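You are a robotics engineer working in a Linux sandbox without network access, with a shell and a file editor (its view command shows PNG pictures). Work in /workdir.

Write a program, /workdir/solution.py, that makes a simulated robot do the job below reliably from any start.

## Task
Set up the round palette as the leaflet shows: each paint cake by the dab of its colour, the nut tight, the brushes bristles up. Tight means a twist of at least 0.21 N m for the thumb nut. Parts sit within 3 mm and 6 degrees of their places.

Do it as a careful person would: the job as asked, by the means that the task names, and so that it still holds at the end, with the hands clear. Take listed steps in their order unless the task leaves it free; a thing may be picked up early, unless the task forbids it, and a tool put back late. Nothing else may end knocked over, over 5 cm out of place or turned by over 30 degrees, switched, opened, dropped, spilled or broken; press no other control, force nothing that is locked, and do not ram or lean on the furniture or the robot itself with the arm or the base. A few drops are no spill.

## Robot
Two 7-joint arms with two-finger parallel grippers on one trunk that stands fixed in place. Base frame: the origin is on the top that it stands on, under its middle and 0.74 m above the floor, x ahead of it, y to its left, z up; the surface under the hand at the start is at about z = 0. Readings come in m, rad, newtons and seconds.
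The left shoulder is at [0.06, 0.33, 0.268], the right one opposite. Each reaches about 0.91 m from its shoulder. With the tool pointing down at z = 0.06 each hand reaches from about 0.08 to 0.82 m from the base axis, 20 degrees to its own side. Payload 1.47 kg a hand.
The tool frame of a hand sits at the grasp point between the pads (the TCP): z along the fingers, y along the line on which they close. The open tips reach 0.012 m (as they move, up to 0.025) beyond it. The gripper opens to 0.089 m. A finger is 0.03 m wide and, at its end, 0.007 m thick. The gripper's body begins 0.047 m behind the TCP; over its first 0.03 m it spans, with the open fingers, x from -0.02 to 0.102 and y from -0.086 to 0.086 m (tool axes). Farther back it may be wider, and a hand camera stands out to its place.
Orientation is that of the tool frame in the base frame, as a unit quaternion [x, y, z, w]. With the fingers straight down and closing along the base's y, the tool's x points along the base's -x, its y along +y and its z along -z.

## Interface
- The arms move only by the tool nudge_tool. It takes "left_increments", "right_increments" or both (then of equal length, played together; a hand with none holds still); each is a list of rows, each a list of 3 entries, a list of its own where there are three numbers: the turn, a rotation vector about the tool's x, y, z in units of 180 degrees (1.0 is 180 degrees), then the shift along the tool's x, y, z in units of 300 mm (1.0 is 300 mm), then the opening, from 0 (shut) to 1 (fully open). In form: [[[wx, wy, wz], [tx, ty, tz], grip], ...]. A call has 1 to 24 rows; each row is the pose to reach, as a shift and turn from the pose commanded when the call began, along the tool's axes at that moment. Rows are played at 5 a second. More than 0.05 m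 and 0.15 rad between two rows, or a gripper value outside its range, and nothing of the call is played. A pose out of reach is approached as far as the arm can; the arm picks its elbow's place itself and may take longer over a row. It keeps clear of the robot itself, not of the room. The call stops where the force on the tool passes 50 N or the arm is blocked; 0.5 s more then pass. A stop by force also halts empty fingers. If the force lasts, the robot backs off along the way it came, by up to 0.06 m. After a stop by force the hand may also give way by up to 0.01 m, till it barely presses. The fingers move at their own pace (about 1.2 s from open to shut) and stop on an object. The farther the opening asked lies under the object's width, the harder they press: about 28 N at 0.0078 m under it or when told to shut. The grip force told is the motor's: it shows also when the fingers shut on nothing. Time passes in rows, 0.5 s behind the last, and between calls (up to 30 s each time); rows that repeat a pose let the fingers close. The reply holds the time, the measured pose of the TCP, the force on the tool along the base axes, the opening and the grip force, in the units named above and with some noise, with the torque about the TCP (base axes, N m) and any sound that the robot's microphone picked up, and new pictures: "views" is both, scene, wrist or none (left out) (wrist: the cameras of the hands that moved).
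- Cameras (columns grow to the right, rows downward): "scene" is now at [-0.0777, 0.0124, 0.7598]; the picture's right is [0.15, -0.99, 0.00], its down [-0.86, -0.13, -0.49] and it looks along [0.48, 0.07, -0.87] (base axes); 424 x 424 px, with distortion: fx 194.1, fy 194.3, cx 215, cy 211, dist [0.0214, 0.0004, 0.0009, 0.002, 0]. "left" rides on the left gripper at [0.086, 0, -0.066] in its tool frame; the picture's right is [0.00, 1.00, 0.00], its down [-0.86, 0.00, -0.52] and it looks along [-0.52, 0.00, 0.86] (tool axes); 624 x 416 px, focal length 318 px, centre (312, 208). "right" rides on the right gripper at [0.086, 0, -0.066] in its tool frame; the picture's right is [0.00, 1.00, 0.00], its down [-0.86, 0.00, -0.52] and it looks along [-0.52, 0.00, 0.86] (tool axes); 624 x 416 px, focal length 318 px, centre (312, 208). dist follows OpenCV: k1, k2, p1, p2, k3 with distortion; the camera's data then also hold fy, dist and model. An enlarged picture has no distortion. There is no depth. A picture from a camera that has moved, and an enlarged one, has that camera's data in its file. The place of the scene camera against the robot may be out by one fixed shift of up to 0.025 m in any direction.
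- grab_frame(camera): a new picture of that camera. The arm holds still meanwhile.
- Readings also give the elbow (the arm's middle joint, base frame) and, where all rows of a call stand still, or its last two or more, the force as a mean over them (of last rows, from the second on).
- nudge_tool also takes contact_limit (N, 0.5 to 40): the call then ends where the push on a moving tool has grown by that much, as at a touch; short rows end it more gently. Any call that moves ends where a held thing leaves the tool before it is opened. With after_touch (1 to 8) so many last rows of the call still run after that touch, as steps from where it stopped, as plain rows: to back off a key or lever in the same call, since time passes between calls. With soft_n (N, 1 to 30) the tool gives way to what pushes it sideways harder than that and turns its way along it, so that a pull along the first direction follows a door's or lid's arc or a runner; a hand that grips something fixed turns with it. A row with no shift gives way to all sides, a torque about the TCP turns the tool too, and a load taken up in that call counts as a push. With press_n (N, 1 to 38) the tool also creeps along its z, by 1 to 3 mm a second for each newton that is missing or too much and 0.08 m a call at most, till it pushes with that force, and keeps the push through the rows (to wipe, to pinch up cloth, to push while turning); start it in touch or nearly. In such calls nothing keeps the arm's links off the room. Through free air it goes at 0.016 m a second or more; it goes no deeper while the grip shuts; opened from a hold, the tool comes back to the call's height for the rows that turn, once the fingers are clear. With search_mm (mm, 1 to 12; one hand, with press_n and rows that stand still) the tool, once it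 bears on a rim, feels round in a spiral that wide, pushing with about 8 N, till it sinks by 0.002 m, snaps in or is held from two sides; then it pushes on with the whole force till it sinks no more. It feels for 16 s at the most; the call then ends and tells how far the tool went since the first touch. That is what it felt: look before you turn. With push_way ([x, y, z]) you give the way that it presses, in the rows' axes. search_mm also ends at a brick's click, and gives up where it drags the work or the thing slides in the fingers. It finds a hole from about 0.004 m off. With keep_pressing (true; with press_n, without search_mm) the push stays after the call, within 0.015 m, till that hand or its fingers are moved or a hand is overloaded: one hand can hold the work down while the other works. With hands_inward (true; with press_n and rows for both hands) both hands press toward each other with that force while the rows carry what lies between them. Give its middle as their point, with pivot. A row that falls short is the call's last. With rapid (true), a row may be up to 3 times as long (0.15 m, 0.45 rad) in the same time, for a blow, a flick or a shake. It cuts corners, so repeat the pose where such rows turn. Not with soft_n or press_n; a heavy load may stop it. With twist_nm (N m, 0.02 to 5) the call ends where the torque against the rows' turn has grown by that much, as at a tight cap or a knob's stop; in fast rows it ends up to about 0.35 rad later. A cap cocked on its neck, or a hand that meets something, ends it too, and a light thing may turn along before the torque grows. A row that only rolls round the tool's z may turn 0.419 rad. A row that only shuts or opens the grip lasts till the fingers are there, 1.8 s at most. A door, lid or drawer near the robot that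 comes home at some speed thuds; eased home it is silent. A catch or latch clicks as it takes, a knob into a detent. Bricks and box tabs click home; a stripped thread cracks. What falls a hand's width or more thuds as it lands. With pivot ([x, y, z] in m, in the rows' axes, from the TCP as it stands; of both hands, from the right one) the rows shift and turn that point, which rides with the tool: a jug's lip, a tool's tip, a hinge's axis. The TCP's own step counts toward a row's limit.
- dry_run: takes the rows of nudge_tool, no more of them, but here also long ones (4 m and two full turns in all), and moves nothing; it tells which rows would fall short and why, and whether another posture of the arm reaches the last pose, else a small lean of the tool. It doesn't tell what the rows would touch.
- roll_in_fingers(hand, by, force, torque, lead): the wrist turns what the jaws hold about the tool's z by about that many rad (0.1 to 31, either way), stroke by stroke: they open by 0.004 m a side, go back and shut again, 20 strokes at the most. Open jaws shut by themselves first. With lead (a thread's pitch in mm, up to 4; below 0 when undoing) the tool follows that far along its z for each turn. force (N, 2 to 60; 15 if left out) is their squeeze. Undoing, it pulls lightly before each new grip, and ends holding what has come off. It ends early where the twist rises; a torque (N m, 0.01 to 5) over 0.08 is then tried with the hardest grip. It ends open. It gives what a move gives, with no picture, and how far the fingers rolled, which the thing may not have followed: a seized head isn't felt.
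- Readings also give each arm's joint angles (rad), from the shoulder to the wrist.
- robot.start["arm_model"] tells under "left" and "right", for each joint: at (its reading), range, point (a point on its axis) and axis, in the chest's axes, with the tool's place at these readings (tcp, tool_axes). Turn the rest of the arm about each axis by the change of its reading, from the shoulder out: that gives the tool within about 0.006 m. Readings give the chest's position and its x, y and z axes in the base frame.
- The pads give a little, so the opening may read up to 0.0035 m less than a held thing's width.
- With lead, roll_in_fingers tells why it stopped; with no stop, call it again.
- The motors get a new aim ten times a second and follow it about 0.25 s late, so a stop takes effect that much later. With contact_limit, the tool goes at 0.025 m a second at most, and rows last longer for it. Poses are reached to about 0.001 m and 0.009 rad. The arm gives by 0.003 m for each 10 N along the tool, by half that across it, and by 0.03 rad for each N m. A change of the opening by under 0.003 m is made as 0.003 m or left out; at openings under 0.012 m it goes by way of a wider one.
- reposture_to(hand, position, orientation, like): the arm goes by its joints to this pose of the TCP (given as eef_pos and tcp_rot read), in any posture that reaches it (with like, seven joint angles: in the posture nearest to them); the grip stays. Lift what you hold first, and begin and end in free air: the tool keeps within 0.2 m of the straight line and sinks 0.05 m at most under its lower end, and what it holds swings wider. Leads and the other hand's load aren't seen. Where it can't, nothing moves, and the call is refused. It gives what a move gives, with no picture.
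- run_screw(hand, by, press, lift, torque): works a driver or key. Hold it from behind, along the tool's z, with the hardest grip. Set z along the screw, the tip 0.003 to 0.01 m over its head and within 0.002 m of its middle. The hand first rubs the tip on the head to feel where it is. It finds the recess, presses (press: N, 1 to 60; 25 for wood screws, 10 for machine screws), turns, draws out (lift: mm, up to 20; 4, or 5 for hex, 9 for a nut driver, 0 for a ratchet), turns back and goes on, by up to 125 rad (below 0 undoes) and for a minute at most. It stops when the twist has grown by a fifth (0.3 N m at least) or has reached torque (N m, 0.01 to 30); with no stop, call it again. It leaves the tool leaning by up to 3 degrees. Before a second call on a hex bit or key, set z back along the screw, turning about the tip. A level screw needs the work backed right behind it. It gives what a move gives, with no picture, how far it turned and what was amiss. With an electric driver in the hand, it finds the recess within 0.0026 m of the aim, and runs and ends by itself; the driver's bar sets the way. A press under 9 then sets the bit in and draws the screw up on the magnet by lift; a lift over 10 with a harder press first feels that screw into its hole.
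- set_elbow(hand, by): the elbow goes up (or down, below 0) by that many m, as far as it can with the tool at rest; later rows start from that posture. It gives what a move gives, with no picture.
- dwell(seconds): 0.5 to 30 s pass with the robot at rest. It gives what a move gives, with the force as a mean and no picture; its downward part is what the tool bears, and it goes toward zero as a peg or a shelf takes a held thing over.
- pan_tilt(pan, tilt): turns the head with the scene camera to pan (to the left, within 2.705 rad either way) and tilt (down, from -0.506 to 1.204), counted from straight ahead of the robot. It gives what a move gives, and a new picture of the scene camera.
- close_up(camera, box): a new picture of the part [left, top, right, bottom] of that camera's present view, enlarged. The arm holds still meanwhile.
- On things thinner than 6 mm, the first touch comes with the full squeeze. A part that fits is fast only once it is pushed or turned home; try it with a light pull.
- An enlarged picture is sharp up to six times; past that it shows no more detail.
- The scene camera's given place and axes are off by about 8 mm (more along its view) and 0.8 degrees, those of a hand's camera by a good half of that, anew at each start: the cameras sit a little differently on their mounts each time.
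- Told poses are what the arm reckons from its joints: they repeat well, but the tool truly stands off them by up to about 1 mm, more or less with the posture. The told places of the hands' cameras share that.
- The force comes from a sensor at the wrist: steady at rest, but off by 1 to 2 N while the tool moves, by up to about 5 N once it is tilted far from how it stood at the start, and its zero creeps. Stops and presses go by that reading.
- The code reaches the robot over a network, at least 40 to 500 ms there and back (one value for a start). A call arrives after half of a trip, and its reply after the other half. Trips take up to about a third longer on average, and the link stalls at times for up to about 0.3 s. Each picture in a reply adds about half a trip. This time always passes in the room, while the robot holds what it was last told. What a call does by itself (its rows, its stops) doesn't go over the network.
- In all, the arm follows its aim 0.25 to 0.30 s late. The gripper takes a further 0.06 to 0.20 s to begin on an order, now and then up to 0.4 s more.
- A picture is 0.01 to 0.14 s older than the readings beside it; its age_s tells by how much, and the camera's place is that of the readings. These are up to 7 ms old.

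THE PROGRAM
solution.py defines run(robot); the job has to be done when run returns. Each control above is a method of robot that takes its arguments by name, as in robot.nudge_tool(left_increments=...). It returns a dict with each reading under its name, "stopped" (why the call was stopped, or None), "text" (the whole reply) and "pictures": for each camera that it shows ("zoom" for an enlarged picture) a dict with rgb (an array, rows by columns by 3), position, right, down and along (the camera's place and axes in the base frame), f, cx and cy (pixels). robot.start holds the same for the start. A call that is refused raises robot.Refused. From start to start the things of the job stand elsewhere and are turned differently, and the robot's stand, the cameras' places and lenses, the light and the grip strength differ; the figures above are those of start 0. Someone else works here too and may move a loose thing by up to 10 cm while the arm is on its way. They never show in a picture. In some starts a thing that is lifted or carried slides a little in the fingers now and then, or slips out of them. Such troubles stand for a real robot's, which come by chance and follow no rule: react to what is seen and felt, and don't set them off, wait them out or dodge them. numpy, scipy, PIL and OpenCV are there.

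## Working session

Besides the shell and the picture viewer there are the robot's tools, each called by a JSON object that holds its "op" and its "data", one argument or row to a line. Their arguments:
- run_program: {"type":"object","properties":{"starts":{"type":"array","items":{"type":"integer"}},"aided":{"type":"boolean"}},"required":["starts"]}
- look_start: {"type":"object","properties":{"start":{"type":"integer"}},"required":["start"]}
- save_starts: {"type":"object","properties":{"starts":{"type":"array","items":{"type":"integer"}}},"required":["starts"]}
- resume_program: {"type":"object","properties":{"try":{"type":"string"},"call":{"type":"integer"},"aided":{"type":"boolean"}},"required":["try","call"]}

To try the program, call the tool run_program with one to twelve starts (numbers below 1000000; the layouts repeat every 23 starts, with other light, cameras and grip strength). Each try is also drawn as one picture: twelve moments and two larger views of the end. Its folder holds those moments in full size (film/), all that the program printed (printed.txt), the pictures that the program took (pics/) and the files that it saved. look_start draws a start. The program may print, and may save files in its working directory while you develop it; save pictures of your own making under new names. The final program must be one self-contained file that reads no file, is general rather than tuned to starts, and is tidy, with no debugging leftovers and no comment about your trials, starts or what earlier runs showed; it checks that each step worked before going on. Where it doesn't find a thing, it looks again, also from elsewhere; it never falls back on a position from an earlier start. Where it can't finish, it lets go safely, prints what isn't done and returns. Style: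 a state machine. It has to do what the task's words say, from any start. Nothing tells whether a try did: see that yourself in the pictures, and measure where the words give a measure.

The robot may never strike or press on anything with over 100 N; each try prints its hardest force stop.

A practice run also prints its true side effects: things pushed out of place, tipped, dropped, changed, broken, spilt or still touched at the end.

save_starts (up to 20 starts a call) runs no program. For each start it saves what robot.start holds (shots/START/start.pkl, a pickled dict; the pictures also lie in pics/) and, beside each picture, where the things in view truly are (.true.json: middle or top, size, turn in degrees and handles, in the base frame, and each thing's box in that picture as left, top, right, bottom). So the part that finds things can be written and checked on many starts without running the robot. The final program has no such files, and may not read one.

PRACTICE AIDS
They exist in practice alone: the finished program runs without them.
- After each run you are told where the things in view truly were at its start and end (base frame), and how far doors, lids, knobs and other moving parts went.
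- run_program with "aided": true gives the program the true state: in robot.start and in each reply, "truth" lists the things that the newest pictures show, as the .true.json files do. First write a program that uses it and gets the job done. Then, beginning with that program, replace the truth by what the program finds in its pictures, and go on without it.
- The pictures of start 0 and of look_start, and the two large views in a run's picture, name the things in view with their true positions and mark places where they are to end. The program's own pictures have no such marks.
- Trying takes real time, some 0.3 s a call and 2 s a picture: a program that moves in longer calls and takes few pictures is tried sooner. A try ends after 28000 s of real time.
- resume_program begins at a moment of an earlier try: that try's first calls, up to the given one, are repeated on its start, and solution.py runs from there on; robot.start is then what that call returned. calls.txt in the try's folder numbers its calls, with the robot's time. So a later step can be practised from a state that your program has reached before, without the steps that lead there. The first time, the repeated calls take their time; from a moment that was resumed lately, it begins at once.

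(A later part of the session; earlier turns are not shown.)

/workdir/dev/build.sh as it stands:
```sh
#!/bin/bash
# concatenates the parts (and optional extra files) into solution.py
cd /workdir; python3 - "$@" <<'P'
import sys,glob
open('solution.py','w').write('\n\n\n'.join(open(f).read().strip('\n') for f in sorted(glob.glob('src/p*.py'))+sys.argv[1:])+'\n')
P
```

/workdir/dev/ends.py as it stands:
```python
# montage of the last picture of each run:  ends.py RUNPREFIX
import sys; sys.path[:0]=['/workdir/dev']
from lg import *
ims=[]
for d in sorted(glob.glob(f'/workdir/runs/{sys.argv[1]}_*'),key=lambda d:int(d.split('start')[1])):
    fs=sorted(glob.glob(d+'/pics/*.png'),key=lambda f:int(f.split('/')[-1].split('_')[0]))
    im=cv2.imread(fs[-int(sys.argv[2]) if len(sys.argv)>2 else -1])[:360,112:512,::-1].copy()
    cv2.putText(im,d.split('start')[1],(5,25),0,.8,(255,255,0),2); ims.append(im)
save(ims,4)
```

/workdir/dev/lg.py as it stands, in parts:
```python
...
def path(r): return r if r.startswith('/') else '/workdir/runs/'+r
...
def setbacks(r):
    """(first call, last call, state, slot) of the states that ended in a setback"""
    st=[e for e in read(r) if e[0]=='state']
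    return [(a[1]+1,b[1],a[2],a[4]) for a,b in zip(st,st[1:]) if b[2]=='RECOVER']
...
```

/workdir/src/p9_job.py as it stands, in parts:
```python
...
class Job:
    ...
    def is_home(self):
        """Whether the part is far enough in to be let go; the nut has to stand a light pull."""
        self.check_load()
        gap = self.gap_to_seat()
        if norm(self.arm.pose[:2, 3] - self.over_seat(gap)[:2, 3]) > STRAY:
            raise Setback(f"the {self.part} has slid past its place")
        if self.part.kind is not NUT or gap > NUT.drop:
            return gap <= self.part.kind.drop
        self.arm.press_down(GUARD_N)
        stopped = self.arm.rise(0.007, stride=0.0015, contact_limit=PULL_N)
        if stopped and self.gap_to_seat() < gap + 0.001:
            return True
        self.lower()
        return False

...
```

View /workdir/pics/m.png

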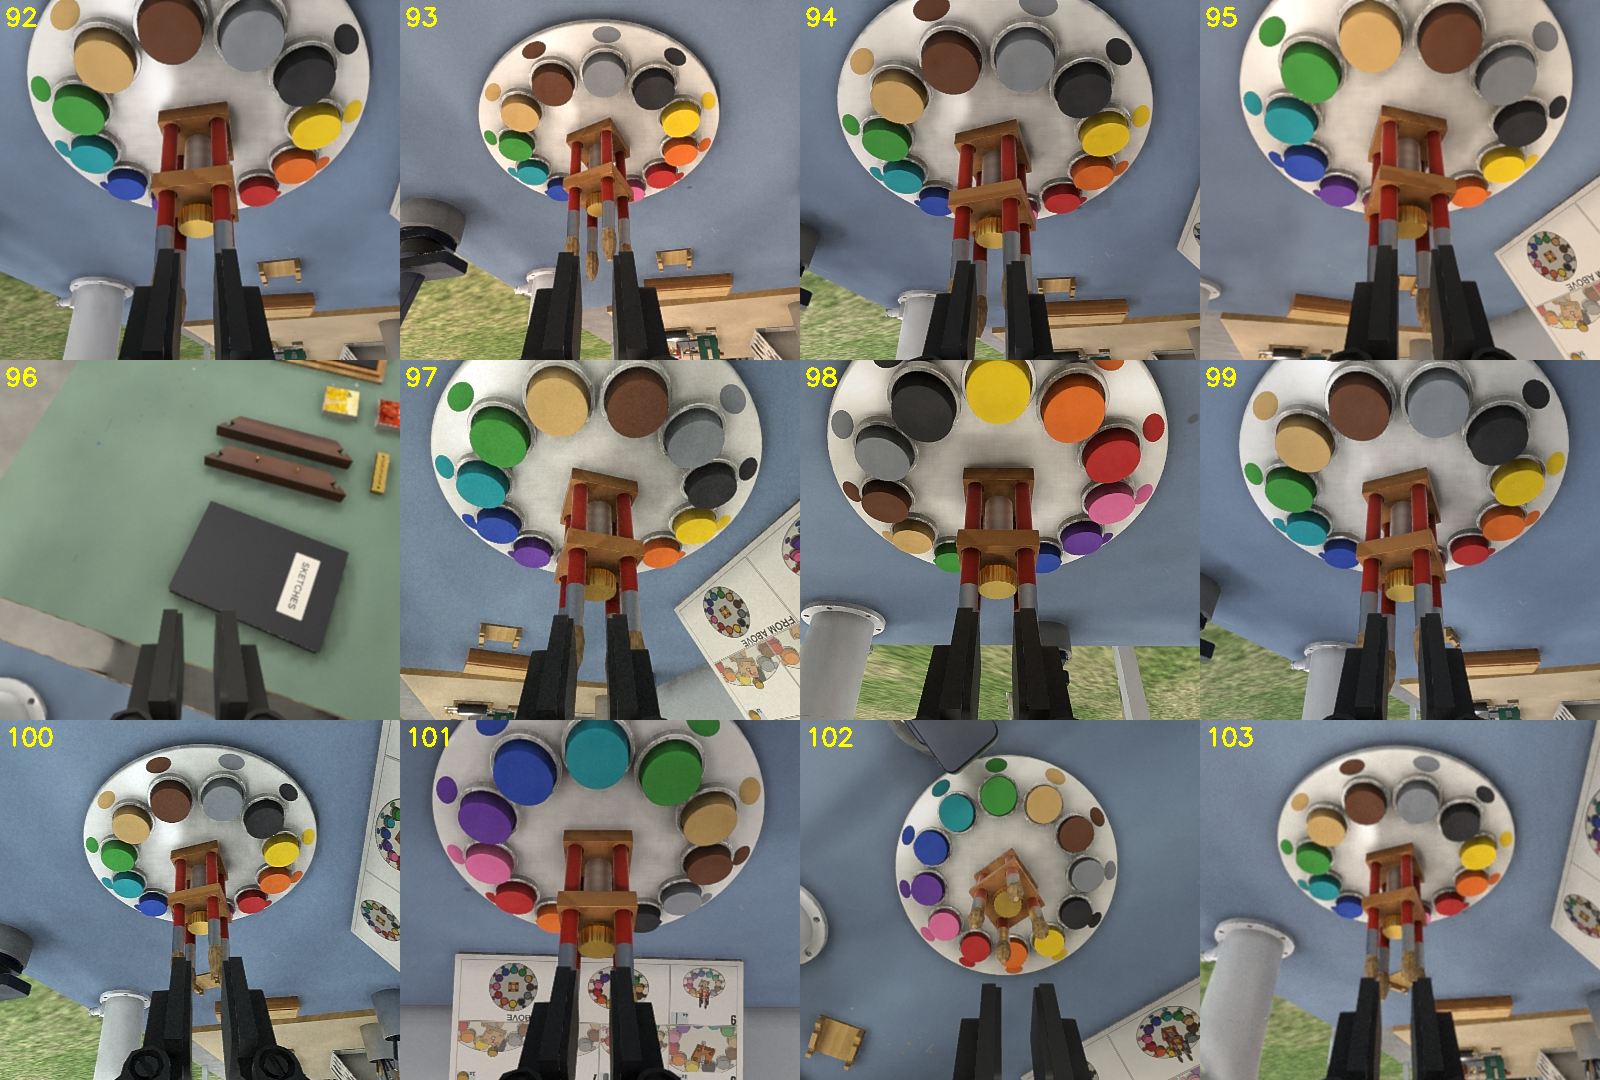

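```bash
cd /workdir; sed -i 's/self.arm.rise(0.007, stride=0.0015/self.arm.rise(0.01, stride=0.0015/' src/p9_job.py; echo "dict(setbacks=10, drops=(1,0.3,0.5,0.5,1))" > dev/opt.txt; bash dev/build.sh; python3 dev/lint.py 105 | grep -v 'UNUSED def'; bash dev/build.sh dev/hook.py
```

```text
UNUSED arg dish_rim _eye
UNUSED arg dish_outline _eye
lines 2360 triple blanks 0
```

{"op": "run_program", "data": {
  "starts": [96,351,347,440,442,397,302,421,373,257,368,284],
  "aided": false
}}

```text
start 96: the program ran to its end; ended at 1217 s after 663 calls; force stops 0; side effects: none; picture: runs/034_start96/film.png
truly, at the start (base frame, m): palette dish middle [0.3, -0.27, 0.05], turned -90.0 degrees; yellow paint cake middle [0.321, -0.075, 0.01], turned -81.0 degrees; orange paint cake middle [0.166, -0.09, 0.01], turned 108.0 degrees; red paint cake middle [0.113, -0.455, 0.01], turned 145.0 degrees; pink paint cake middle [0.327, -0.472, 0.01], turned -95.0 degrees; purple paint cake middle [0.258, -0.525, 0.01], turned 180.0 degrees; blue paint cake middle [0.262, -0.459, 0.01], turned -93.0 degrees; teal paint cake middle [0.341, 0.008, 0.01], turned -117.0 degrees; green paint cake middle [0.18, -0.475, 0.01], turned -95.0 degrees; beige paint cake middle [0.025, -0.092, 0.01], turned -18.0 degrees; brown paint cake middle [0.183, -0.011, 0.01], turned -118.0 degrees; grey paint cake middle [0.397, -0.46, 0.01], turned 30.0 degrees; black paint cake middle [0.251, -0.07, 0.01], turned -98.0 degrees; brush plate middle [0.419, -0.08, 0.007], turned -165.0 degrees; brush plate middle [0.561, 0.071, 0.007], turned 16.0 degrees; spacer sleeve middle [0.469, -0.151, 0.025], turned 160.0 degrees
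truly, at the end (base frame, m): palette dish middle [0.354, -0.286, 0.05], turned -91.0 degrees; yellow paint cake middle [0.449, -0.288, 0.022], turned -3.0 degrees; orange paint cake middle [0.435, -0.336, 0.022], turned 28.0 degrees; red paint cake middle [0.4, -0.369, 0.022], turned 164.0 degrees; pink paint cake middle [0.352, -0.381, 0.022], turned -40.0 degrees; purple paint cake middle [0.305, -0.368, 0.022], turned 59.0 degrees; blue paint cake middle [0.271, -0.333, 0.022], turned 46.0 degrees; teal paint cake middle [0.259, -0.285, 0.022], turned -80.0 degrees; green paint cake middle [0.272, -0.238, 0.022], turned -16.0 degrees; beige paint cake middle [0.308, -0.203, 0.022], turned -138.0 degrees; brown paint cake middle [0.356, -0.191, 0.022], turned 40.0 degrees; grey paint cake middle [0.403, -0.204, 0.022], turned -172.0 degrees; black paint cake middle [0.438, -0.24, 0.022], turned 81.0 degrees; brush plate middle [0.354, -0.287, 0.019], turned 179.0 degrees; brush plate middle [0.354, -0.287, 0.083], turned 179.0 degrees; spacer sleeve middle [0.355, -0.286, 0.051], turned -104.0 degrees
DROP purple paint cake
grasp: the purple paint cake has left the fingers
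DROP spacer sleeve
grasp: the spacer sleeve has left the fingers
insert: the thumb nut stopped 2.2 mm over its seat
DROP brush
grasp: the brush has left the fingers
insert: the brush has met nothing at its seat
insert: the brush stopped 11.1 mm over its seat
align: as the brush sits in the fingers, they have no room
the palette is set up
calls 663 sim 1216 real 1975 cpu 79

start 351: the program ran to its end; ended at 1084 s after 603 calls; force stops 0; side effects: none; picture: runs/034_start351/film.png
truly, at the start (base frame, m): palette dish middle [0.35, 0.08, 0.05], turned -90.0 degrees; yellow paint cake middle [0.404, 0.286, 0.01], turned -92.0 degrees; orange paint cake middle [0.251, 0.261, 0.01], turned -132.0 degrees; red paint cake middle [0.149, -0.167, 0.01], turned 20.0 degrees; pink paint cake middle [0.231, -0.209, 0.01], turned -77.0 degrees; purple paint cake middle [0.358, -0.187, 0.01], turned -97.0 degrees; blue paint cake middle [0.363, -0.094, 0.01], turned -90.0 degrees; teal paint cake middle [0.396, 0.352, 0.01], turned -28.0 degrees; green paint cake middle [0.194, -0.101, 0.01], turned 170.0 degrees; beige paint cake middle [0.082, 0.216, 0.01], turned -106.0 degrees; brown paint cake middle [0.311, 0.376, 0.01], turned 46.0 degrees; grey paint cake middle [0.455, -0.121, 0.01], turned 84.0 degrees; black paint cake middle [0.316, 0.281, 0.01], turned -87.0 degrees; brush plate middle [0.496, 0.295, 0.007], turned 33.0 degrees; brush plate middle [0.562, 0.395, 0.007], turned 30.0 degrees; spacer sleeve middle [0.517, -0.119, 0.025], turned 96.0 degrees
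truly, at the end (base frame, m): palette dish middle [0.35, 0.08, 0.05], turned -90.0 degrees; yellow paint cake middle [0.446, 0.08, 0.022], turned -11.0 degrees; orange paint cake middle [0.433, 0.033, 0.022], turned 148.0 degrees; red paint cake middle [0.398, -0.002, 0.022], turned -2.0 degrees; pink paint cake middle [0.351, -0.015, 0.022], turned -97.0 degrees; purple paint cake middle [0.303, -0.002, 0.022], turned -10.0 degrees; blue paint cake middle [0.267, 0.032, 0.022], turned 67.0 degrees; teal paint cake middle [0.255, 0.08, 0.022], turned 73.0 degrees; green paint cake middle [0.268, 0.128, 0.022], turned 9.0 degrees; beige paint cake middle [0.303, 0.163, 0.022], turned -7.0 degrees; brown paint cake middle [0.35, 0.175, 0.022], turned 66.0 degrees; grey paint cake middle [0.397, 0.163, 0.022], turned 64.0 degrees; black paint cake middle [0.433, 0.128, 0.022], turned -48.0 degrees; brush plate middle [0.35, 0.08, 0.083], turned -90.0 degrees; brush plate middle [0.35, 0.08, 0.019], turned 180.0 degrees; spacer sleeve middle [0.35, 0.08, 0.051], turned 96.0 degrees
DROP purple paint cake
grasp: the purple paint cake has left the fingers
grasp: the fingers have not got the purple paint cake
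DROP brush plate
grasp: the brush plate has left the fingers
DROP thumb nut
grasp: the thumb nut has left the fingers
DROP brush
grasp: the brush has left the fingers
the palette is set up
calls 603 sim 1084 real 1815 cpu 86

start 347: the program ran to its end; ended at 1192 s after 624 calls; force stops 0; side effects: none; picture: runs/034_start347/film.png
truly, at the start (base frame, m): palette dish middle [0.35, 0.08, 0.05], turned -90.0 degrees; yellow paint cake middle [0.379, 0.273, 0.01], turned -160.0 degrees; orange paint cake middle [0.138, 0.101, 0.01], turned 179.0 degrees; red paint cake middle [0.083, -0.14, 0.01], turned -20.0 degrees; pink paint cake middle [0.32, -0.206, 0.01], turned 149.0 degrees; purple paint cake middle [0.468, -0.115, 0.01], turned 98.0 degrees; blue paint cake middle [0.252, -0.108, 0.01], turned 164.0 degrees; teal paint cake middle [0.459, 0.357, 0.01], turned -109.0 degrees; green paint cake middle [0.171, -0.124, 0.01], turned 85.0 degrees; beige paint cake middle [0.198, 0.259, 0.01], turned -154.0 degrees; brown paint cake middle [0.35, 0.36, 0.01], turned -142.0 degrees; grey paint cake middle [0.317, -0.132, 0.01], turned -64.0 degrees; black paint cake middle [0.278, 0.285, 0.01], turned 167.0 degrees; brush plate middle [0.453, 0.273, 0.007], turned 16.0 degrees; brush plate middle [0.611, 0.432, 0.007], turned 152.0 degrees; spacer sleeve middle [0.097, 0.013, 0.025], turned -177.0 degrees
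truly, at the end (base frame, m): palette dish middle [0.35, 0.08, 0.05], turned -90.0 degrees; yellow paint cake middle [0.446, 0.08, 0.022], turned 160.0 degrees; orange paint cake middle [0.433, 0.032, 0.022], turned -100.0 degrees; red paint cake middle [0.398, -0.003, 0.022], turned -80.0 degrees; pink paint cake middle [0.35, -0.016, 0.022], turned 130.0 degrees; purple paint cake middle [0.303, -0.003, 0.022], turned -67.0 degrees; blue paint cake middle [0.267, 0.032, 0.022], turned 25.0 degrees; teal paint cake middle [0.255, 0.079, 0.022], turned -52.0 degrees; green paint cake middle [0.268, 0.127, 0.022], turned 147.0 degrees; beige paint cake middle [0.303, 0.163, 0.022], turned -38.0 degrees; brown paint cake middle [0.351, 0.175, 0.022], turned -165.0 degrees; grey paint cake middle [0.398, 0.162, 0.022], turned 136.0 degrees; black paint cake middle [0.433, 0.127, 0.022], turned 33.0 degrees; brush plate middle [0.35, 0.08, 0.019], turned -180.0 degrees; brush plate middle [0.35, 0.08, 0.083], turned -90.0 degrees; spacer sleeve middle [0.351, 0.08, 0.051], turned 86.0 degrees
grasp: the fingers have not got the teal paint cake
DROP purple paint cake
grasp: the purple paint cake has left the fingers
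DROP brush plate
grasp: the brush plate has left the fingers
DROP thumb nut
grasp: the thumb nut has left the fingers
DROP brush
grasp: the brush has left the fingers
the palette is set up
calls 624 sim 1192 real 1906 cpu 85

start 440: the program ran to its end; ended at 1095 s after 590 calls; force stops 0; side effects: none; picture: runs/034_start440/film.png
truly, at the start (base frame, m): palette dish middle [0.344, 0.176, 0.05], turned -89.0 degrees; yellow paint cake middle [0.453, 0.354, 0.01], turned -73.0 degrees; orange paint cake middle [0.162, 0.358, 0.01], turned -113.0 degrees; red paint cake middle [0.135, -0.155, 0.01], turned 81.0 degrees; pink paint cake middle [0.145, 0.024, 0.01], turned -45.0 degrees; purple paint cake middle [0.375, -0.087, 0.01], turned -107.0 degrees; blue paint cake middle [0.309, -0.006, 0.01], turned -78.0 degrees; teal paint cake middle [0.382, 0.353, 0.01], turned 180.0 degrees; green paint cake middle [0.191, -0.068, 0.01], turned 19.0 degrees; beige paint cake middle [0.092, 0.424, 0.01], turned -137.0 degrees; brown paint cake middle [0.268, 0.434, 0.01], turned -86.0 degrees; grey paint cake middle [0.369, -0.002, 0.01], turned -101.0 degrees; black paint cake middle [0.262, 0.371, 0.01], turned -116.0 degrees; brush plate middle [0.359, 0.428, 0.007], turned -135.0 degrees; brush plate middle [0.497, 0.505, 0.007], turned 139.0 degrees; spacer sleeve middle [0.457, -0.076, 0.025], turned -62.0 degrees
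truly, at the end (base frame, m): palette dish middle [0.343, 0.176, 0.05], turned -89.0 degrees; orange paint cake middle [0.427, 0.13, 0.022], turned -114.0 degrees; red paint cake middle [0.393, 0.094, 0.022], turned 45.0 degrees; pink paint cake middle [0.345, 0.08, 0.022], turned 116.0 degrees; purple paint cake middle [0.298, 0.092, 0.022], turned 53.0 degrees; blue paint cake middle [0.262, 0.126, 0.022], turned 41.0 degrees; teal paint cake middle [0.248, 0.174, 0.022], turned 18.0 degrees; green paint cake middle [0.26, 0.221, 0.022], turned 61.0 degrees; beige paint cake middle [0.295, 0.257, 0.022], turned 164.0 degrees; brown paint cake middle [0.341, 0.271, 0.022], turned -122.0 degrees; grey paint cake middle [0.39, 0.259, 0.022], turned 180.0 degrees; black paint cake middle [0.425, 0.225, 0.022], turned -99.0 degrees; brush plate middle [0.343, 0.175, 0.083], turned -179.0 degrees; brush plate middle [0.344, 0.175, 0.019], turned 91.0 degrees; spacer sleeve middle [0.344, 0.176, 0.051], turned 80.0 degrees; class brush middle [0.324, 0.193, 0.093], turned -60.0 degrees
DROP black paint cake
grasp: the black paint cake has left the fingers
DROP spacer sleeve
grasp: the spacer sleeve has left the fingers
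DROP thumb nut
grasp: the thumb nut has left the fingers
DROP brush
grasp: the brush has left the fingers
the palette is set up
calls 590 sim 1094 real 1699 cpu 78

start 442: the program ran to its end; ended at 1092 s after 559 calls; force stops 0; side effects: none; picture: runs/034_start442/film.png
truly, at the start (base frame, m): palette dish middle [0.389, 0.166, 0.05], turned -88.0 degrees; yellow paint cake middle [0.391, 0.364, 0.01], turned -79.0 degrees; orange paint cake middle [0.199, 0.357, 0.01], turned 165.0 degrees; red paint cake middle [0.257, -0.029, 0.01], turned -76.0 degrees; pink paint cake middle [0.289, -0.128, 0.01], turned -128.0 degrees; purple paint cake middle [0.382, -0.069, 0.01], turned -105.0 degrees; blue paint cake middle [0.314, -0.012, 0.01], turned -90.0 degrees; teal paint cake middle [0.379, 0.427, 0.01], turned -98.0 degrees; green paint cake middle [0.119, 0.024, 0.01], turned -82.0 degrees; brown paint cake middle [0.31, 0.433, 0.01], turned -98.0 degrees; grey paint cake middle [0.403, -0.01, 0.01], turned -89.0 degrees; black paint cake middle [0.329, 0.353, 0.01], turned -95.0 degrees; brush plate middle [0.49, 0.356, 0.007], turned 96.0 degrees; brush plate middle [0.487, 0.457, 0.007], turned -59.0 degrees; spacer sleeve middle [0.164, -0.05, 0.025], turned 146.0 degrees; class brush middle [0.345, 0.585, 0.018], turned -84.0 degrees
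truly, at the end (base frame, m): palette dish middle [0.388, 0.167, 0.05], turned -88.0 degrees; yellow paint cake middle [0.484, 0.17, 0.022], turned 63.0 degrees; orange paint cake middle [0.472, 0.122, 0.022], turned 87.0 degrees; red paint cake middle [0.439, 0.086, 0.022], turned 8.0 degrees; pink paint cake middle [0.391, 0.072, 0.022], turned -86.0 degrees; purple paint cake middle [0.344, 0.083, 0.022], turned -84.0 degrees; blue paint cake middle [0.308, 0.116, 0.022], turned 32.0 degrees; teal paint cake middle [0.294, 0.164, 0.022], turned 22.0 degrees; green paint cake middle [0.304, 0.212, 0.022], turned -60.0 degrees; beige paint cake middle [0.338, 0.248, 0.022], turned 135.0 degrees; brown paint cake middle [0.385, 0.262, 0.022], turned -77.0 degrees; grey paint cake middle [0.433, 0.251, 0.022], turned 93.0 degrees; black paint cake middle [0.47, 0.217, 0.022], turned 26.0 degrees; brush plate middle [0.389, 0.167, 0.083], turned 92.0 degrees; brush plate middle [0.389, 0.167, 0.019], turned -88.0 degrees; spacer sleeve middle [0.389, 0.167, 0.051], turned 80.0 degrees
DROP brown paint cake
grasp: the brown paint cake has left the fingers
DROP spacer sleeve
grasp: the spacer sleeve has left the fingers
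DROP brush
grasp: the brush has left the fingers
the palette is set up
calls 559 sim 1092 real 1704 cpu 67

start 397: the program ran to its end; ended at 1332 s after 587 calls; force stops 0; side effects: none; picture: runs/034_start397/film.png
truly, at the start (base frame, m): palette dish middle [0.35, 0.08, 0.05], turned -90.0 degrees; yellow paint cake middle [0.404, 0.286, 0.01], turned -92.0 degrees; orange paint cake middle [0.251, 0.261, 0.01], turned -132.0 degrees; red paint cake middle [0.149, -0.167, 0.01], turned 20.0 degrees; pink paint cake middle [0.231, -0.209, 0.01], turned -77.0 degrees; purple paint cake middle [0.358, -0.187, 0.01], turned -97.0 degrees; blue paint cake middle [0.363, -0.094, 0.01], turned -90.0 degrees; teal paint cake middle [0.396, 0.352, 0.01], turned -28.0 degrees; green paint cake middle [0.194, -0.101, 0.01], turned 170.0 degrees; beige paint cake middle [0.082, 0.216, 0.01], turned -106.0 degrees; brown paint cake middle [0.311, 0.376, 0.01], turned 46.0 degrees; grey paint cake middle [0.455, -0.121, 0.01], turned 84.0 degrees; black paint cake middle [0.316, 0.281, 0.01], turned -87.0 degrees; brush plate middle [0.496, 0.295, 0.007], turned 33.0 degrees; brush plate middle [0.562, 0.395, 0.007], turned 30.0 degrees; spacer sleeve middle [0.517, -0.119, 0.025], turned 96.0 degrees
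truly, at the end (base frame, m): palette dish middle [0.35, 0.08, 0.05], turned -90.0 degrees; yellow paint cake middle [0.445, 0.08, 0.022], turned -111.0 degrees; orange paint cake middle [0.432, 0.032, 0.022], turned 130.0 degrees; red paint cake middle [0.397, -0.003, 0.022], turned -81.0 degrees; pink paint cake middle [0.35, -0.015, 0.022], turned -97.0 degrees; purple paint cake middle [0.302, -0.002, 0.022], turned -37.0 degrees; blue paint cake middle [0.267, 0.032, 0.022], turned 147.0 degrees; teal paint cake middle [0.255, 0.08, 0.022], turned -107.0 degrees; green paint cake middle [0.267, 0.128, 0.022], turned 152.0 degrees; beige paint cake middle [0.303, 0.162, 0.022], turned -7.0 degrees; brown paint cake middle [0.35, 0.175, 0.022], turned -33.0 degrees; grey paint cake middle [0.398, 0.162, 0.022], turned -15.0 degrees; black paint cake middle [0.433, 0.127, 0.022], turned 154.0 degrees; brush plate middle [0.35, 0.08, 0.083], turned 0.0 degrees; brush plate middle [0.35, 0.08, 0.019], turned 180.0 degrees; spacer sleeve middle [0.351, 0.08, 0.051], turned 84.0 degrees
grasp: the orange paint cake is not where it was
approach: the orange paint cake is not where it was
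DROP orange paint cake
grasp: the orange paint cake has left the fingers
DROP spacer sleeve
grasp: the spacer sleeve has left the fingers
DROP brush
grasp: the brush has left the fingers
the palette is set up
calls 587 sim 1332 real 1918 cpu 79

start 302: the program ran to its end; ended at 1153 s after 588 calls; force stops 0; side effects: none; picture: runs/034_start302/film.png
truly, at the start (base frame, m): palette dish middle [0.344, 0.176, 0.05], turned -89.0 degrees; yellow paint cake middle [0.453, 0.354, 0.01], turned -73.0 degrees; orange paint cake middle [0.162, 0.358, 0.01], turned -113.0 degrees; red paint cake middle [0.135, -0.155, 0.01], turned 81.0 degrees; pink paint cake middle [0.145, 0.024, 0.01], turned -45.0 degrees; purple paint cake middle [0.375, -0.087, 0.01], turned -107.0 degrees; blue paint cake middle [0.309, -0.006, 0.01], turned -78.0 degrees; teal paint cake middle [0.382, 0.353, 0.01], turned 180.0 degrees; green paint cake middle [0.191, -0.068, 0.01], turned 19.0 degrees; beige paint cake middle [0.092, 0.424, 0.01], turned -137.0 degrees; brown paint cake middle [0.268, 0.434, 0.01], turned -86.0 degrees; grey paint cake middle [0.369, -0.002, 0.01], turned -101.0 degrees; black paint cake middle [0.262, 0.371, 0.01], turned -116.0 degrees; brush plate middle [0.359, 0.428, 0.007], turned -135.0 degrees; brush plate middle [0.497, 0.505, 0.007], turned 139.0 degrees; spacer sleeve middle [0.457, -0.076, 0.025], turned -62.0 degrees
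truly, at the end (base frame, m): palette dish middle [0.344, 0.176, 0.05], turned -89.0 degrees; yellow paint cake middle [0.439, 0.178, 0.022], turned -92.0 degrees; orange paint cake middle [0.428, 0.13, 0.022], turned -113.0 degrees; red paint cake middle [0.393, 0.095, 0.022], turned 158.0 degrees; pink paint cake middle [0.346, 0.081, 0.022], turned 55.0 degrees; purple paint cake middle [0.299, 0.092, 0.022], turned -69.0 degrees; blue paint cake middle [0.263, 0.126, 0.022], turned -16.0 degrees; teal paint cake middle [0.249, 0.173, 0.022], turned 142.0 degrees; green paint cake middle [0.261, 0.221, 0.022], turned 159.0 degrees; beige paint cake middle [0.295, 0.257, 0.022], turned 165.0 degrees; brown paint cake middle [0.342, 0.271, 0.022], turned -125.0 degrees; grey paint cake middle [0.39, 0.259, 0.022], turned -99.0 degrees; black paint cake middle [0.426, 0.225, 0.022], turned 164.0 degrees; brush plate middle [0.345, 0.176, 0.083], turned 1.0 degrees; brush plate middle [0.345, 0.176, 0.019], turned 91.0 degrees; spacer sleeve middle [0.344, 0.175, 0.051], turned -80.0 degrees
DROP red paint cake
grasp: the red paint cake has left the fingers
grasp: the beige paint cake is not where it was
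DROP spacer sleeve
grasp: the spacer sleeve has left the fingers
DROP brush plate
grasp: the brush plate has left the fingers
DROP brush
grasp: the brush has left the fingers
the palette is set up
calls 588 sim 1153 real 1829 cpu 75

start 421: the program ran to its end; ended at 1121 s after 611 calls; force stops 0; side effects: none; picture: runs/034_start421/film.png
truly, at the start (base frame, m): palette dish middle [0.343, 0.067, 0.05], turned -91.0 degrees; yellow paint cake middle [0.364, 0.281, 0.01], turned -83.0 degrees; orange paint cake middle [0.152, 0.204, 0.01], turned 140.0 degrees; red paint cake middle [0.218, -0.192, 0.01], turned -80.0 degrees; pink paint cake middle [0.442, -0.215, 0.01], turned -89.0 degrees; purple paint cake middle [0.362, -0.21, 0.01], turned 174.0 degrees; blue paint cake middle [0.239, -0.113, 0.01], turned -68.0 degrees; teal paint cake middle [0.439, 0.319, 0.01], turned -80.0 degrees; green paint cake middle [0.113, -0.018, 0.01], turned 84.0 degrees; beige paint cake middle [0.205, 0.405, 0.01], turned 158.0 degrees; brown paint cake middle [0.224, 0.246, 0.01], turned 75.0 degrees; grey paint cake middle [0.421, -0.122, 0.01], turned -78.0 degrees; black paint cake middle [0.282, 0.342, 0.01], turned -113.0 degrees; brush plate middle [0.57, 0.346, 0.007], turned -99.0 degrees; brush plate middle [0.52, 0.477, 0.007], turned -4.0 degrees; spacer sleeve middle [0.514, -0.018, 0.025], turned 100.0 degrees
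truly, at the end (base frame, m): palette dish middle [0.343, 0.067, 0.05], turned -91.0 degrees; yellow paint cake middle [0.438, 0.065, 0.022], turned 56.0 degrees; orange paint cake middle [0.425, 0.018, 0.022], turned 159.0 degrees; red paint cake middle [0.39, -0.016, 0.022], turned -163.0 degrees; pink paint cake middle [0.342, -0.028, 0.022], turned 49.0 degrees; purple paint cake middle [0.295, -0.014, 0.022], turned 69.0 degrees; blue paint cake middle [0.26, 0.021, 0.022], turned 130.0 degrees; teal paint cake middle [0.248, 0.069, 0.022], turned -4.0 degrees; green paint cake middle [0.262, 0.116, 0.022], turned -158.0 degrees; beige paint cake middle [0.297, 0.151, 0.022], turned 46.0 degrees; brown paint cake middle [0.345, 0.162, 0.022], turned 154.0 degrees; grey paint cake middle [0.392, 0.149, 0.022], turned -160.0 degrees; black paint cake middle [0.427, 0.114, 0.022], turned -173.0 degrees; brush plate middle [0.344, 0.067, 0.083], turned 89.0 degrees; brush plate middle [0.343, 0.067, 0.019], turned 179.0 degrees; spacer sleeve middle [0.343, 0.068, 0.051], turned 68.0 degrees
DROP grey paint cake
grasp: the grey paint cake has left the fingers
grasp: the left hand was stopped: stopped in row 6 (left hand): the held thing left the tool; the commanded pose is now the measured one
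DROP spacer sleeve
grasp: the spacer sleeve has left the fingers
DROP brush
grasp: the brush has left the fingers
insert: the brush stopped 76.6 mm over its seat
the palette is set up
calls 611 sim 1121 real 1751 cpu 77

start 373: the program ran to its end; ended at 1284 s after 572 calls; force stops 0; side effects: none; picture: runs/034_start373/film.png
truly, at the start (base frame, m): palette dish middle [0.389, 0.166, 0.05], turned -88.0 degrees; yellow paint cake middle [0.391, 0.364, 0.01], turned -79.0 degrees; orange paint cake middle [0.199, 0.357, 0.01], turned 165.0 degrees; red paint cake middle [0.257, -0.029, 0.01], turned -76.0 degrees; pink paint cake middle [0.289, -0.128, 0.01], turned -128.0 degrees; purple paint cake middle [0.382, -0.069, 0.01], turned -105.0 degrees; blue paint cake middle [0.314, -0.012, 0.01], turned -90.0 degrees; teal paint cake middle [0.379, 0.427, 0.01], turned -98.0 degrees; green paint cake middle [0.119, 0.024, 0.01], turned -82.0 degrees; brown paint cake middle [0.31, 0.433, 0.01], turned -98.0 degrees; grey paint cake middle [0.403, -0.01, 0.01], turned -89.0 degrees; black paint cake middle [0.329, 0.353, 0.01], turned -95.0 degrees; brush plate middle [0.49, 0.356, 0.007], turned 96.0 degrees; brush plate middle [0.487, 0.457, 0.007], turned -59.0 degrees; spacer sleeve middle [0.164, -0.05, 0.025], turned 146.0 degrees; class brush middle [0.345, 0.585, 0.018], turned -84.0 degrees
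truly, at the end (base frame, m): palette dish middle [0.349, 0.187, 0.05], turned -87.0 degrees; yellow paint cake middle [0.445, 0.191, 0.022], turned -93.0 degrees; orange paint cake middle [0.435, 0.143, 0.022], turned -153.0 degrees; red paint cake middle [0.401, 0.106, 0.022], turned 51.0 degrees; pink paint cake middle [0.354, 0.091, 0.022], turned -169.0 degrees; purple paint cake middle [0.306, 0.102, 0.022], turned -119.0 degrees; blue paint cake middle [0.27, 0.136, 0.022], turned -6.0 degrees; teal paint cake middle [0.255, 0.182, 0.022], turned -78.0 degrees; green paint cake middle [0.266, 0.23, 0.022], turned -59.0 degrees; beige paint cake middle [0.298, 0.267, 0.022], turned 134.0 degrees; brown paint cake middle [0.345, 0.282, 0.022], turned 15.0 degrees; grey paint cake middle [0.393, 0.271, 0.022], turned 174.0 degrees; black paint cake middle [0.43, 0.238, 0.022], turned 45.0 degrees; brush plate middle [0.35, 0.187, 0.019], turned 93.0 degrees; brush plate middle [0.349, 0.187, 0.083], turned 93.0 degrees; spacer sleeve middle [0.35, 0.188, 0.051], turned 11.0 degrees
DROP brown paint cake
grasp: the brown paint cake has left the fingers
DROP brush plate
grasp: the brush plate has left the fingers
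insert: the thumb nut stopped 1.4 mm over its seat
DROP brush
grasp: the brush has left the fingers
the palette is set up
calls 572 sim 1284 real 1901 cpu 72

start 257: the program ran to its end; ended at 1113 s after 611 calls; force stops 0; side effects: none; picture: runs/034_start257/film.png
truly, at the start (base frame, m): palette dish middle [0.3, -0.27, 0.05], turned -90.0 degrees; yellow paint cake middle [0.321, -0.075, 0.01], turned -81.0 degrees; orange paint cake middle [0.166, -0.09, 0.01], turned 108.0 degrees; pink paint cake middle [0.327, -0.472, 0.01], turned -95.0 degrees; purple paint cake middle [0.258, -0.525, 0.01], turned 180.0 degrees; blue paint cake middle [0.262, -0.459, 0.01], turned -93.0 degrees; teal paint cake middle [0.341, 0.008, 0.01], turned -117.0 degrees; beige paint cake middle [0.025, -0.092, 0.01], turned -18.0 degrees; brown paint cake middle [0.183, -0.011, 0.01], turned -118.0 degrees; grey paint cake middle [0.398, -0.46, 0.01], turned 30.0 degrees; black paint cake middle [0.251, -0.07, 0.01], turned -98.0 degrees; brush plate middle [0.419, -0.08, 0.007], turned -165.0 degrees; brush plate middle [0.561, 0.071, 0.007], turned 16.0 degrees; spacer sleeve middle [0.469, -0.151, 0.025], turned 160.0 degrees; class brush middle [0.299, 0.138, 0.018], turned -83.0 degrees; class brush middle [0.304, 0.094, 0.018], turned -83.0 degrees
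truly, at the end (base frame, m): palette dish middle [0.3, -0.27, 0.05], turned -90.0 degrees; yellow paint cake middle [0.394, -0.27, 0.022], turned -14.0 degrees; orange paint cake middle [0.383, -0.318, 0.022], turned 29.0 degrees; red paint cake middle [0.348, -0.352, 0.022], turned -155.0 degrees; pink paint cake middle [0.3, -0.365, 0.022], turned 6.0 degrees; purple paint cake middle [0.252, -0.352, 0.022], turned 147.0 degrees; blue paint cake middle [0.217, -0.318, 0.022], turned 166.0 degrees; teal paint cake middle [0.205, -0.27, 0.022], turned -35.0 degrees; green paint cake middle [0.217, -0.223, 0.022], turned -11.0 degrees; beige paint cake middle [0.253, -0.188, 0.022], turned 62.0 degrees; brown paint cake middle [0.299, -0.175, 0.022], turned -138.0 degrees; grey paint cake middle [0.347, -0.187, 0.022], turned -133.0 degrees; black paint cake middle [0.383, -0.223, 0.022], turned 140.0 degrees; brush plate middle [0.3, -0.27, 0.019], turned 180.0 degrees; brush plate middle [0.3, -0.27, 0.083], turned -180.0 degrees; spacer sleeve middle [0.3, -0.27, 0.051], turned -108.0 degrees
DROP grey paint cake
grasp: the grey paint cake has left the fingers
DROP spacer sleeve
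grasp: the spacer sleeve has left the fingers
DROP thumb nut
grasp: the thumb nut has left the fingers
DROP brush
grasp: the brush has left the fingers
the palette is set up
calls 611 sim 1113 real 1769 cpu 86

start 368: the program ran to its end; ended at 1601 s after 712 calls; force stops 0; side effects: none; picture: runs/034_start368/film.png
truly, at the start (base frame, m): palette dish middle [0.388, 0.033, 0.05], turned -98.0 degrees; yellow paint cake middle [0.39, 0.241, 0.01], turned 20.0 degrees; orange paint cake middle [0.125, 0.108, 0.01], turned -143.0 degrees; red paint cake middle [0.234, -0.248, 0.01], turned 59.0 degrees; pink paint cake middle [0.324, -0.257, 0.01], turned -90.0 degrees; purple paint cake middle [0.489, -0.209, 0.01], turned -101.0 degrees; blue paint cake middle [0.288, -0.182, 0.01], turned -101.0 degrees; teal paint cake middle [0.375, 0.304, 0.01], turned 174.0 degrees; green paint cake middle [0.189, -0.081, 0.01], turned -164.0 degrees; beige paint cake middle [0.201, 0.273, 0.01], turned -155.0 degrees; brown paint cake middle [0.283, 0.315, 0.01], turned -99.0 degrees; grey paint cake middle [0.36, -0.165, 0.01], turned -113.0 degrees; black paint cake middle [0.196, 0.174, 0.01], turned -94.0 degrees; brush plate middle [0.571, 0.357, 0.007], turned -165.0 degrees; brush plate middle [0.489, 0.334, 0.007], turned -82.0 degrees; spacer sleeve middle [0.418, -0.185, 0.025], turned 86.0 degrees
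truly, at the end (base frame, m): palette dish middle [0.387, 0.033, 0.05], turned -98.0 degrees; yellow paint cake middle [0.482, 0.02, 0.022], turned -127.0 degrees; orange paint cake middle [0.463, -0.026, 0.022], turned 88.0 degrees; red paint cake middle [0.423, -0.056, 0.022], turned 86.0 degrees; pink paint cake middle [0.374, -0.062, 0.022], turned 62.0 degrees; purple paint cake middle [0.329, -0.043, 0.022], turned 92.0 degrees; blue paint cake middle [0.3, -0.004, 0.022], turned 66.0 degrees; teal paint cake middle [0.293, 0.045, 0.022], turned -13.0 degrees; green paint cake middle [0.313, 0.091, 0.022], turned -11.0 degrees; beige paint cake middle [0.351, 0.12, 0.022], turned -67.0 degrees; brown paint cake middle [0.401, 0.127, 0.022], turned -123.0 degrees; grey paint cake middle [0.446, 0.108, 0.022], turned -20.0 degrees; black paint cake middle [0.476, 0.068, 0.022], turned 38.0 degrees; brush plate middle [0.387, 0.033, 0.019], turned 82.0 degrees; brush plate middle [0.388, 0.032, 0.083], turned -98.0 degrees; spacer sleeve middle [0.387, 0.033, 0.051], turned -27.0 degrees
DROP red paint cake
grasp: the red paint cake has left the fingers
grasp: the fingers have not got the blue paint cake
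DROP brush plate
grasp: the brush plate has left the fingers
DROP spacer sleeve
grasp: the spacer sleeve has left the fingers
DROP thumb nut
grasp: the thumb nut has left the fingers
align: the dish is not where it was
insert: the thumb nut stopped -5.8 mm over its seat
DROP brush
grasp: the brush has left the fingers
grasp: the right hand was stopped: stopped in row 5 (right hand): the held thing left the tool; the commanded pose is now the measured one
the palette is set up
calls 712 sim 1600 real 2338 cpu 115

start 284: the program ran to its end; ended at 1263 s after 657 calls; force stops 0; side effects: none; picture: runs/034_start284/film.png
truly, at the start (base frame, m): palette dish middle [0.386, 0.079, 0.05], turned -90.0 degrees; yellow paint cake middle [0.368, 0.287, 0.01], turned -89.0 degrees; orange paint cake middle [0.09, 0.089, 0.01], turned 103.0 degrees; red paint cake middle [0.161, -0.189, 0.01], turned 52.0 degrees; pink paint cake middle [0.258, -0.201, 0.01], turned 73.0 degrees; purple paint cake middle [0.45, -0.144, 0.01], turned -65.0 degrees; blue paint cake middle [0.264, -0.127, 0.01], turned -88.0 degrees; teal paint cake middle [0.393, 0.365, 0.01], turned -88.0 degrees; green paint cake middle [0.196, -0.089, 0.01], turned -35.0 degrees; beige paint cake middle [0.195, 0.28, 0.01], turned 167.0 degrees; brown paint cake middle [0.247, 0.357, 0.01], turned -29.0 degrees; grey paint cake middle [0.365, -0.133, 0.01], turned -75.0 degrees; black paint cake middle [0.3, 0.272, 0.01], turned -93.0 degrees; brush plate middle [0.458, 0.284, 0.007], turned -71.0 degrees; brush plate middle [0.615, 0.343, 0.007], turned -4.0 degrees; spacer sleeve middle [0.481, -0.23, 0.025], turned -56.0 degrees
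truly, at the end (base frame, m): palette dish middle [0.385, 0.079, 0.05], turned -90.0 degrees; yellow paint cake middle [0.481, 0.078, 0.022], turned 66.0 degrees; orange paint cake middle [0.468, 0.031, 0.022], turned -57.0 degrees; red paint cake middle [0.433, -0.003, 0.022], turned 9.0 degrees; pink paint cake middle [0.386, -0.016, 0.022], turned -28.0 degrees; purple paint cake middle [0.338, -0.003, 0.022], turned -120.0 degrees; blue paint cake middle [0.303, 0.031, 0.022], turned 52.0 degrees; teal paint cake middle [0.291, 0.079, 0.022], turned -109.0 degrees; green paint cake middle [0.303, 0.127, 0.022], turned 85.0 degrees; beige paint cake middle [0.338, 0.162, 0.022], turned -155.0 degrees; brown paint cake middle [0.386, 0.174, 0.022], turned -50.0 degrees; grey paint cake middle [0.433, 0.161, 0.022], turned -52.0 degrees; black paint cake middle [0.468, 0.126, 0.022], turned 67.0 degrees; brush plate middle [0.385, 0.079, 0.083], turned 180.0 degrees; brush plate middle [0.385, 0.079, 0.019], turned 180.0 degrees; spacer sleeve middle [0.385, 0.079, 0.051], turned 26.0 degrees
DROP yellow paint cake
grasp: the yellow paint cake has left the fingers
grasp: the yellow paint cake is not where it was
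DROP spacer sleeve
grasp: the spacer sleeve has left the fingers
carry: the right arm was stopped on its way: stopped (right hand): the held thing left the tool; the commanded pose is now the measured one
DROP brush plate
grasp: the brush plate has left the fingers
DROP brush
grasp: the brush has left the fingers
grasp: there is no room for the fingers at the brush
the palette is set up
calls 657 sim 1263 real 1833 cpu 98
```

```bash
cd /workdir; python3 dev/ends.py 034; python3 - <<'E'
import sys; sys.path[:0]=['/workdir/dev']
from lg import *
for s in (96,368,373,397,284):
    r=f'034_start{s}'; print(r,setbacks(r))
E
```

```text
034_start96 [(215, 220, 'GRASP', 'purple paint cake'), (357, 362, 'GRASP', 'spacer sleeve'), (424, 429, 'INSERT', 'thumb nut'), (505, 510, 'GRASP', 'brush'), (572, 573, 'INSERT', 'brush'), (589, 593, 'INSERT', 'brush'), (602, 607, 'ALIGN', 'brush'), (613, 615, 'SET_DOWN', 'brush')]
034_start368 [(83, 88, 'GRASP', 'red paint cake'), (204, 206, 'GRASP', 'blue paint cake'), (337, 342, 'GRASP', 'brush plate'), (386, 391, 'GRASP', 'spacer sleeve'), (441, 446, 'GRASP', 'thumb nut'), (467, 470, 'SET_DOWN', 'thumb nut'), (496, 496, 'ALIGN', 'thumb nut'), (505, 513, 'INSERT', 'thumb nut'), (555, 560, 'GRASP', 'brush'), (660, 663, 'GRASP', 'brush')]
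034_start373 [(251, 256, 'GRASP', 'brown paint cake'), (349, 354, 'GRASP', 'brush plate'), (401, 406, 'INSERT', 'thumb nut'), (518, 523, 'GRASP', 'brush')]
034_start397 [(102, 102, 'GRASP', 'orange paint cake'), (104, 106, 'APPROACH', 'orange paint cake'), (112, 117, 'GRASP', 'orange paint cake'), (338, 343, 'GRASP', 'spacer sleeve'), (483, 488, 'GRASP', 'brush'), (510, 512, 'SET_DOWN', 'brush')]
034_start284 [(124, 129, 'GRASP', 'yellow paint cake'), (145, 145, 'GRASP', 'yellow paint cake'), (353, 358, 'GRASP', 'spacer sleeve'), (378, 378, 'CARRY', 'spacer sleeve'), (416, 421, 'GRASP', 'brush plate'), (494, 499, 'GRASP', 'brush'), (592, 592, 'GRASP', 'brush'), (607, 610, 'SET_DOWN', 'brush')]
```

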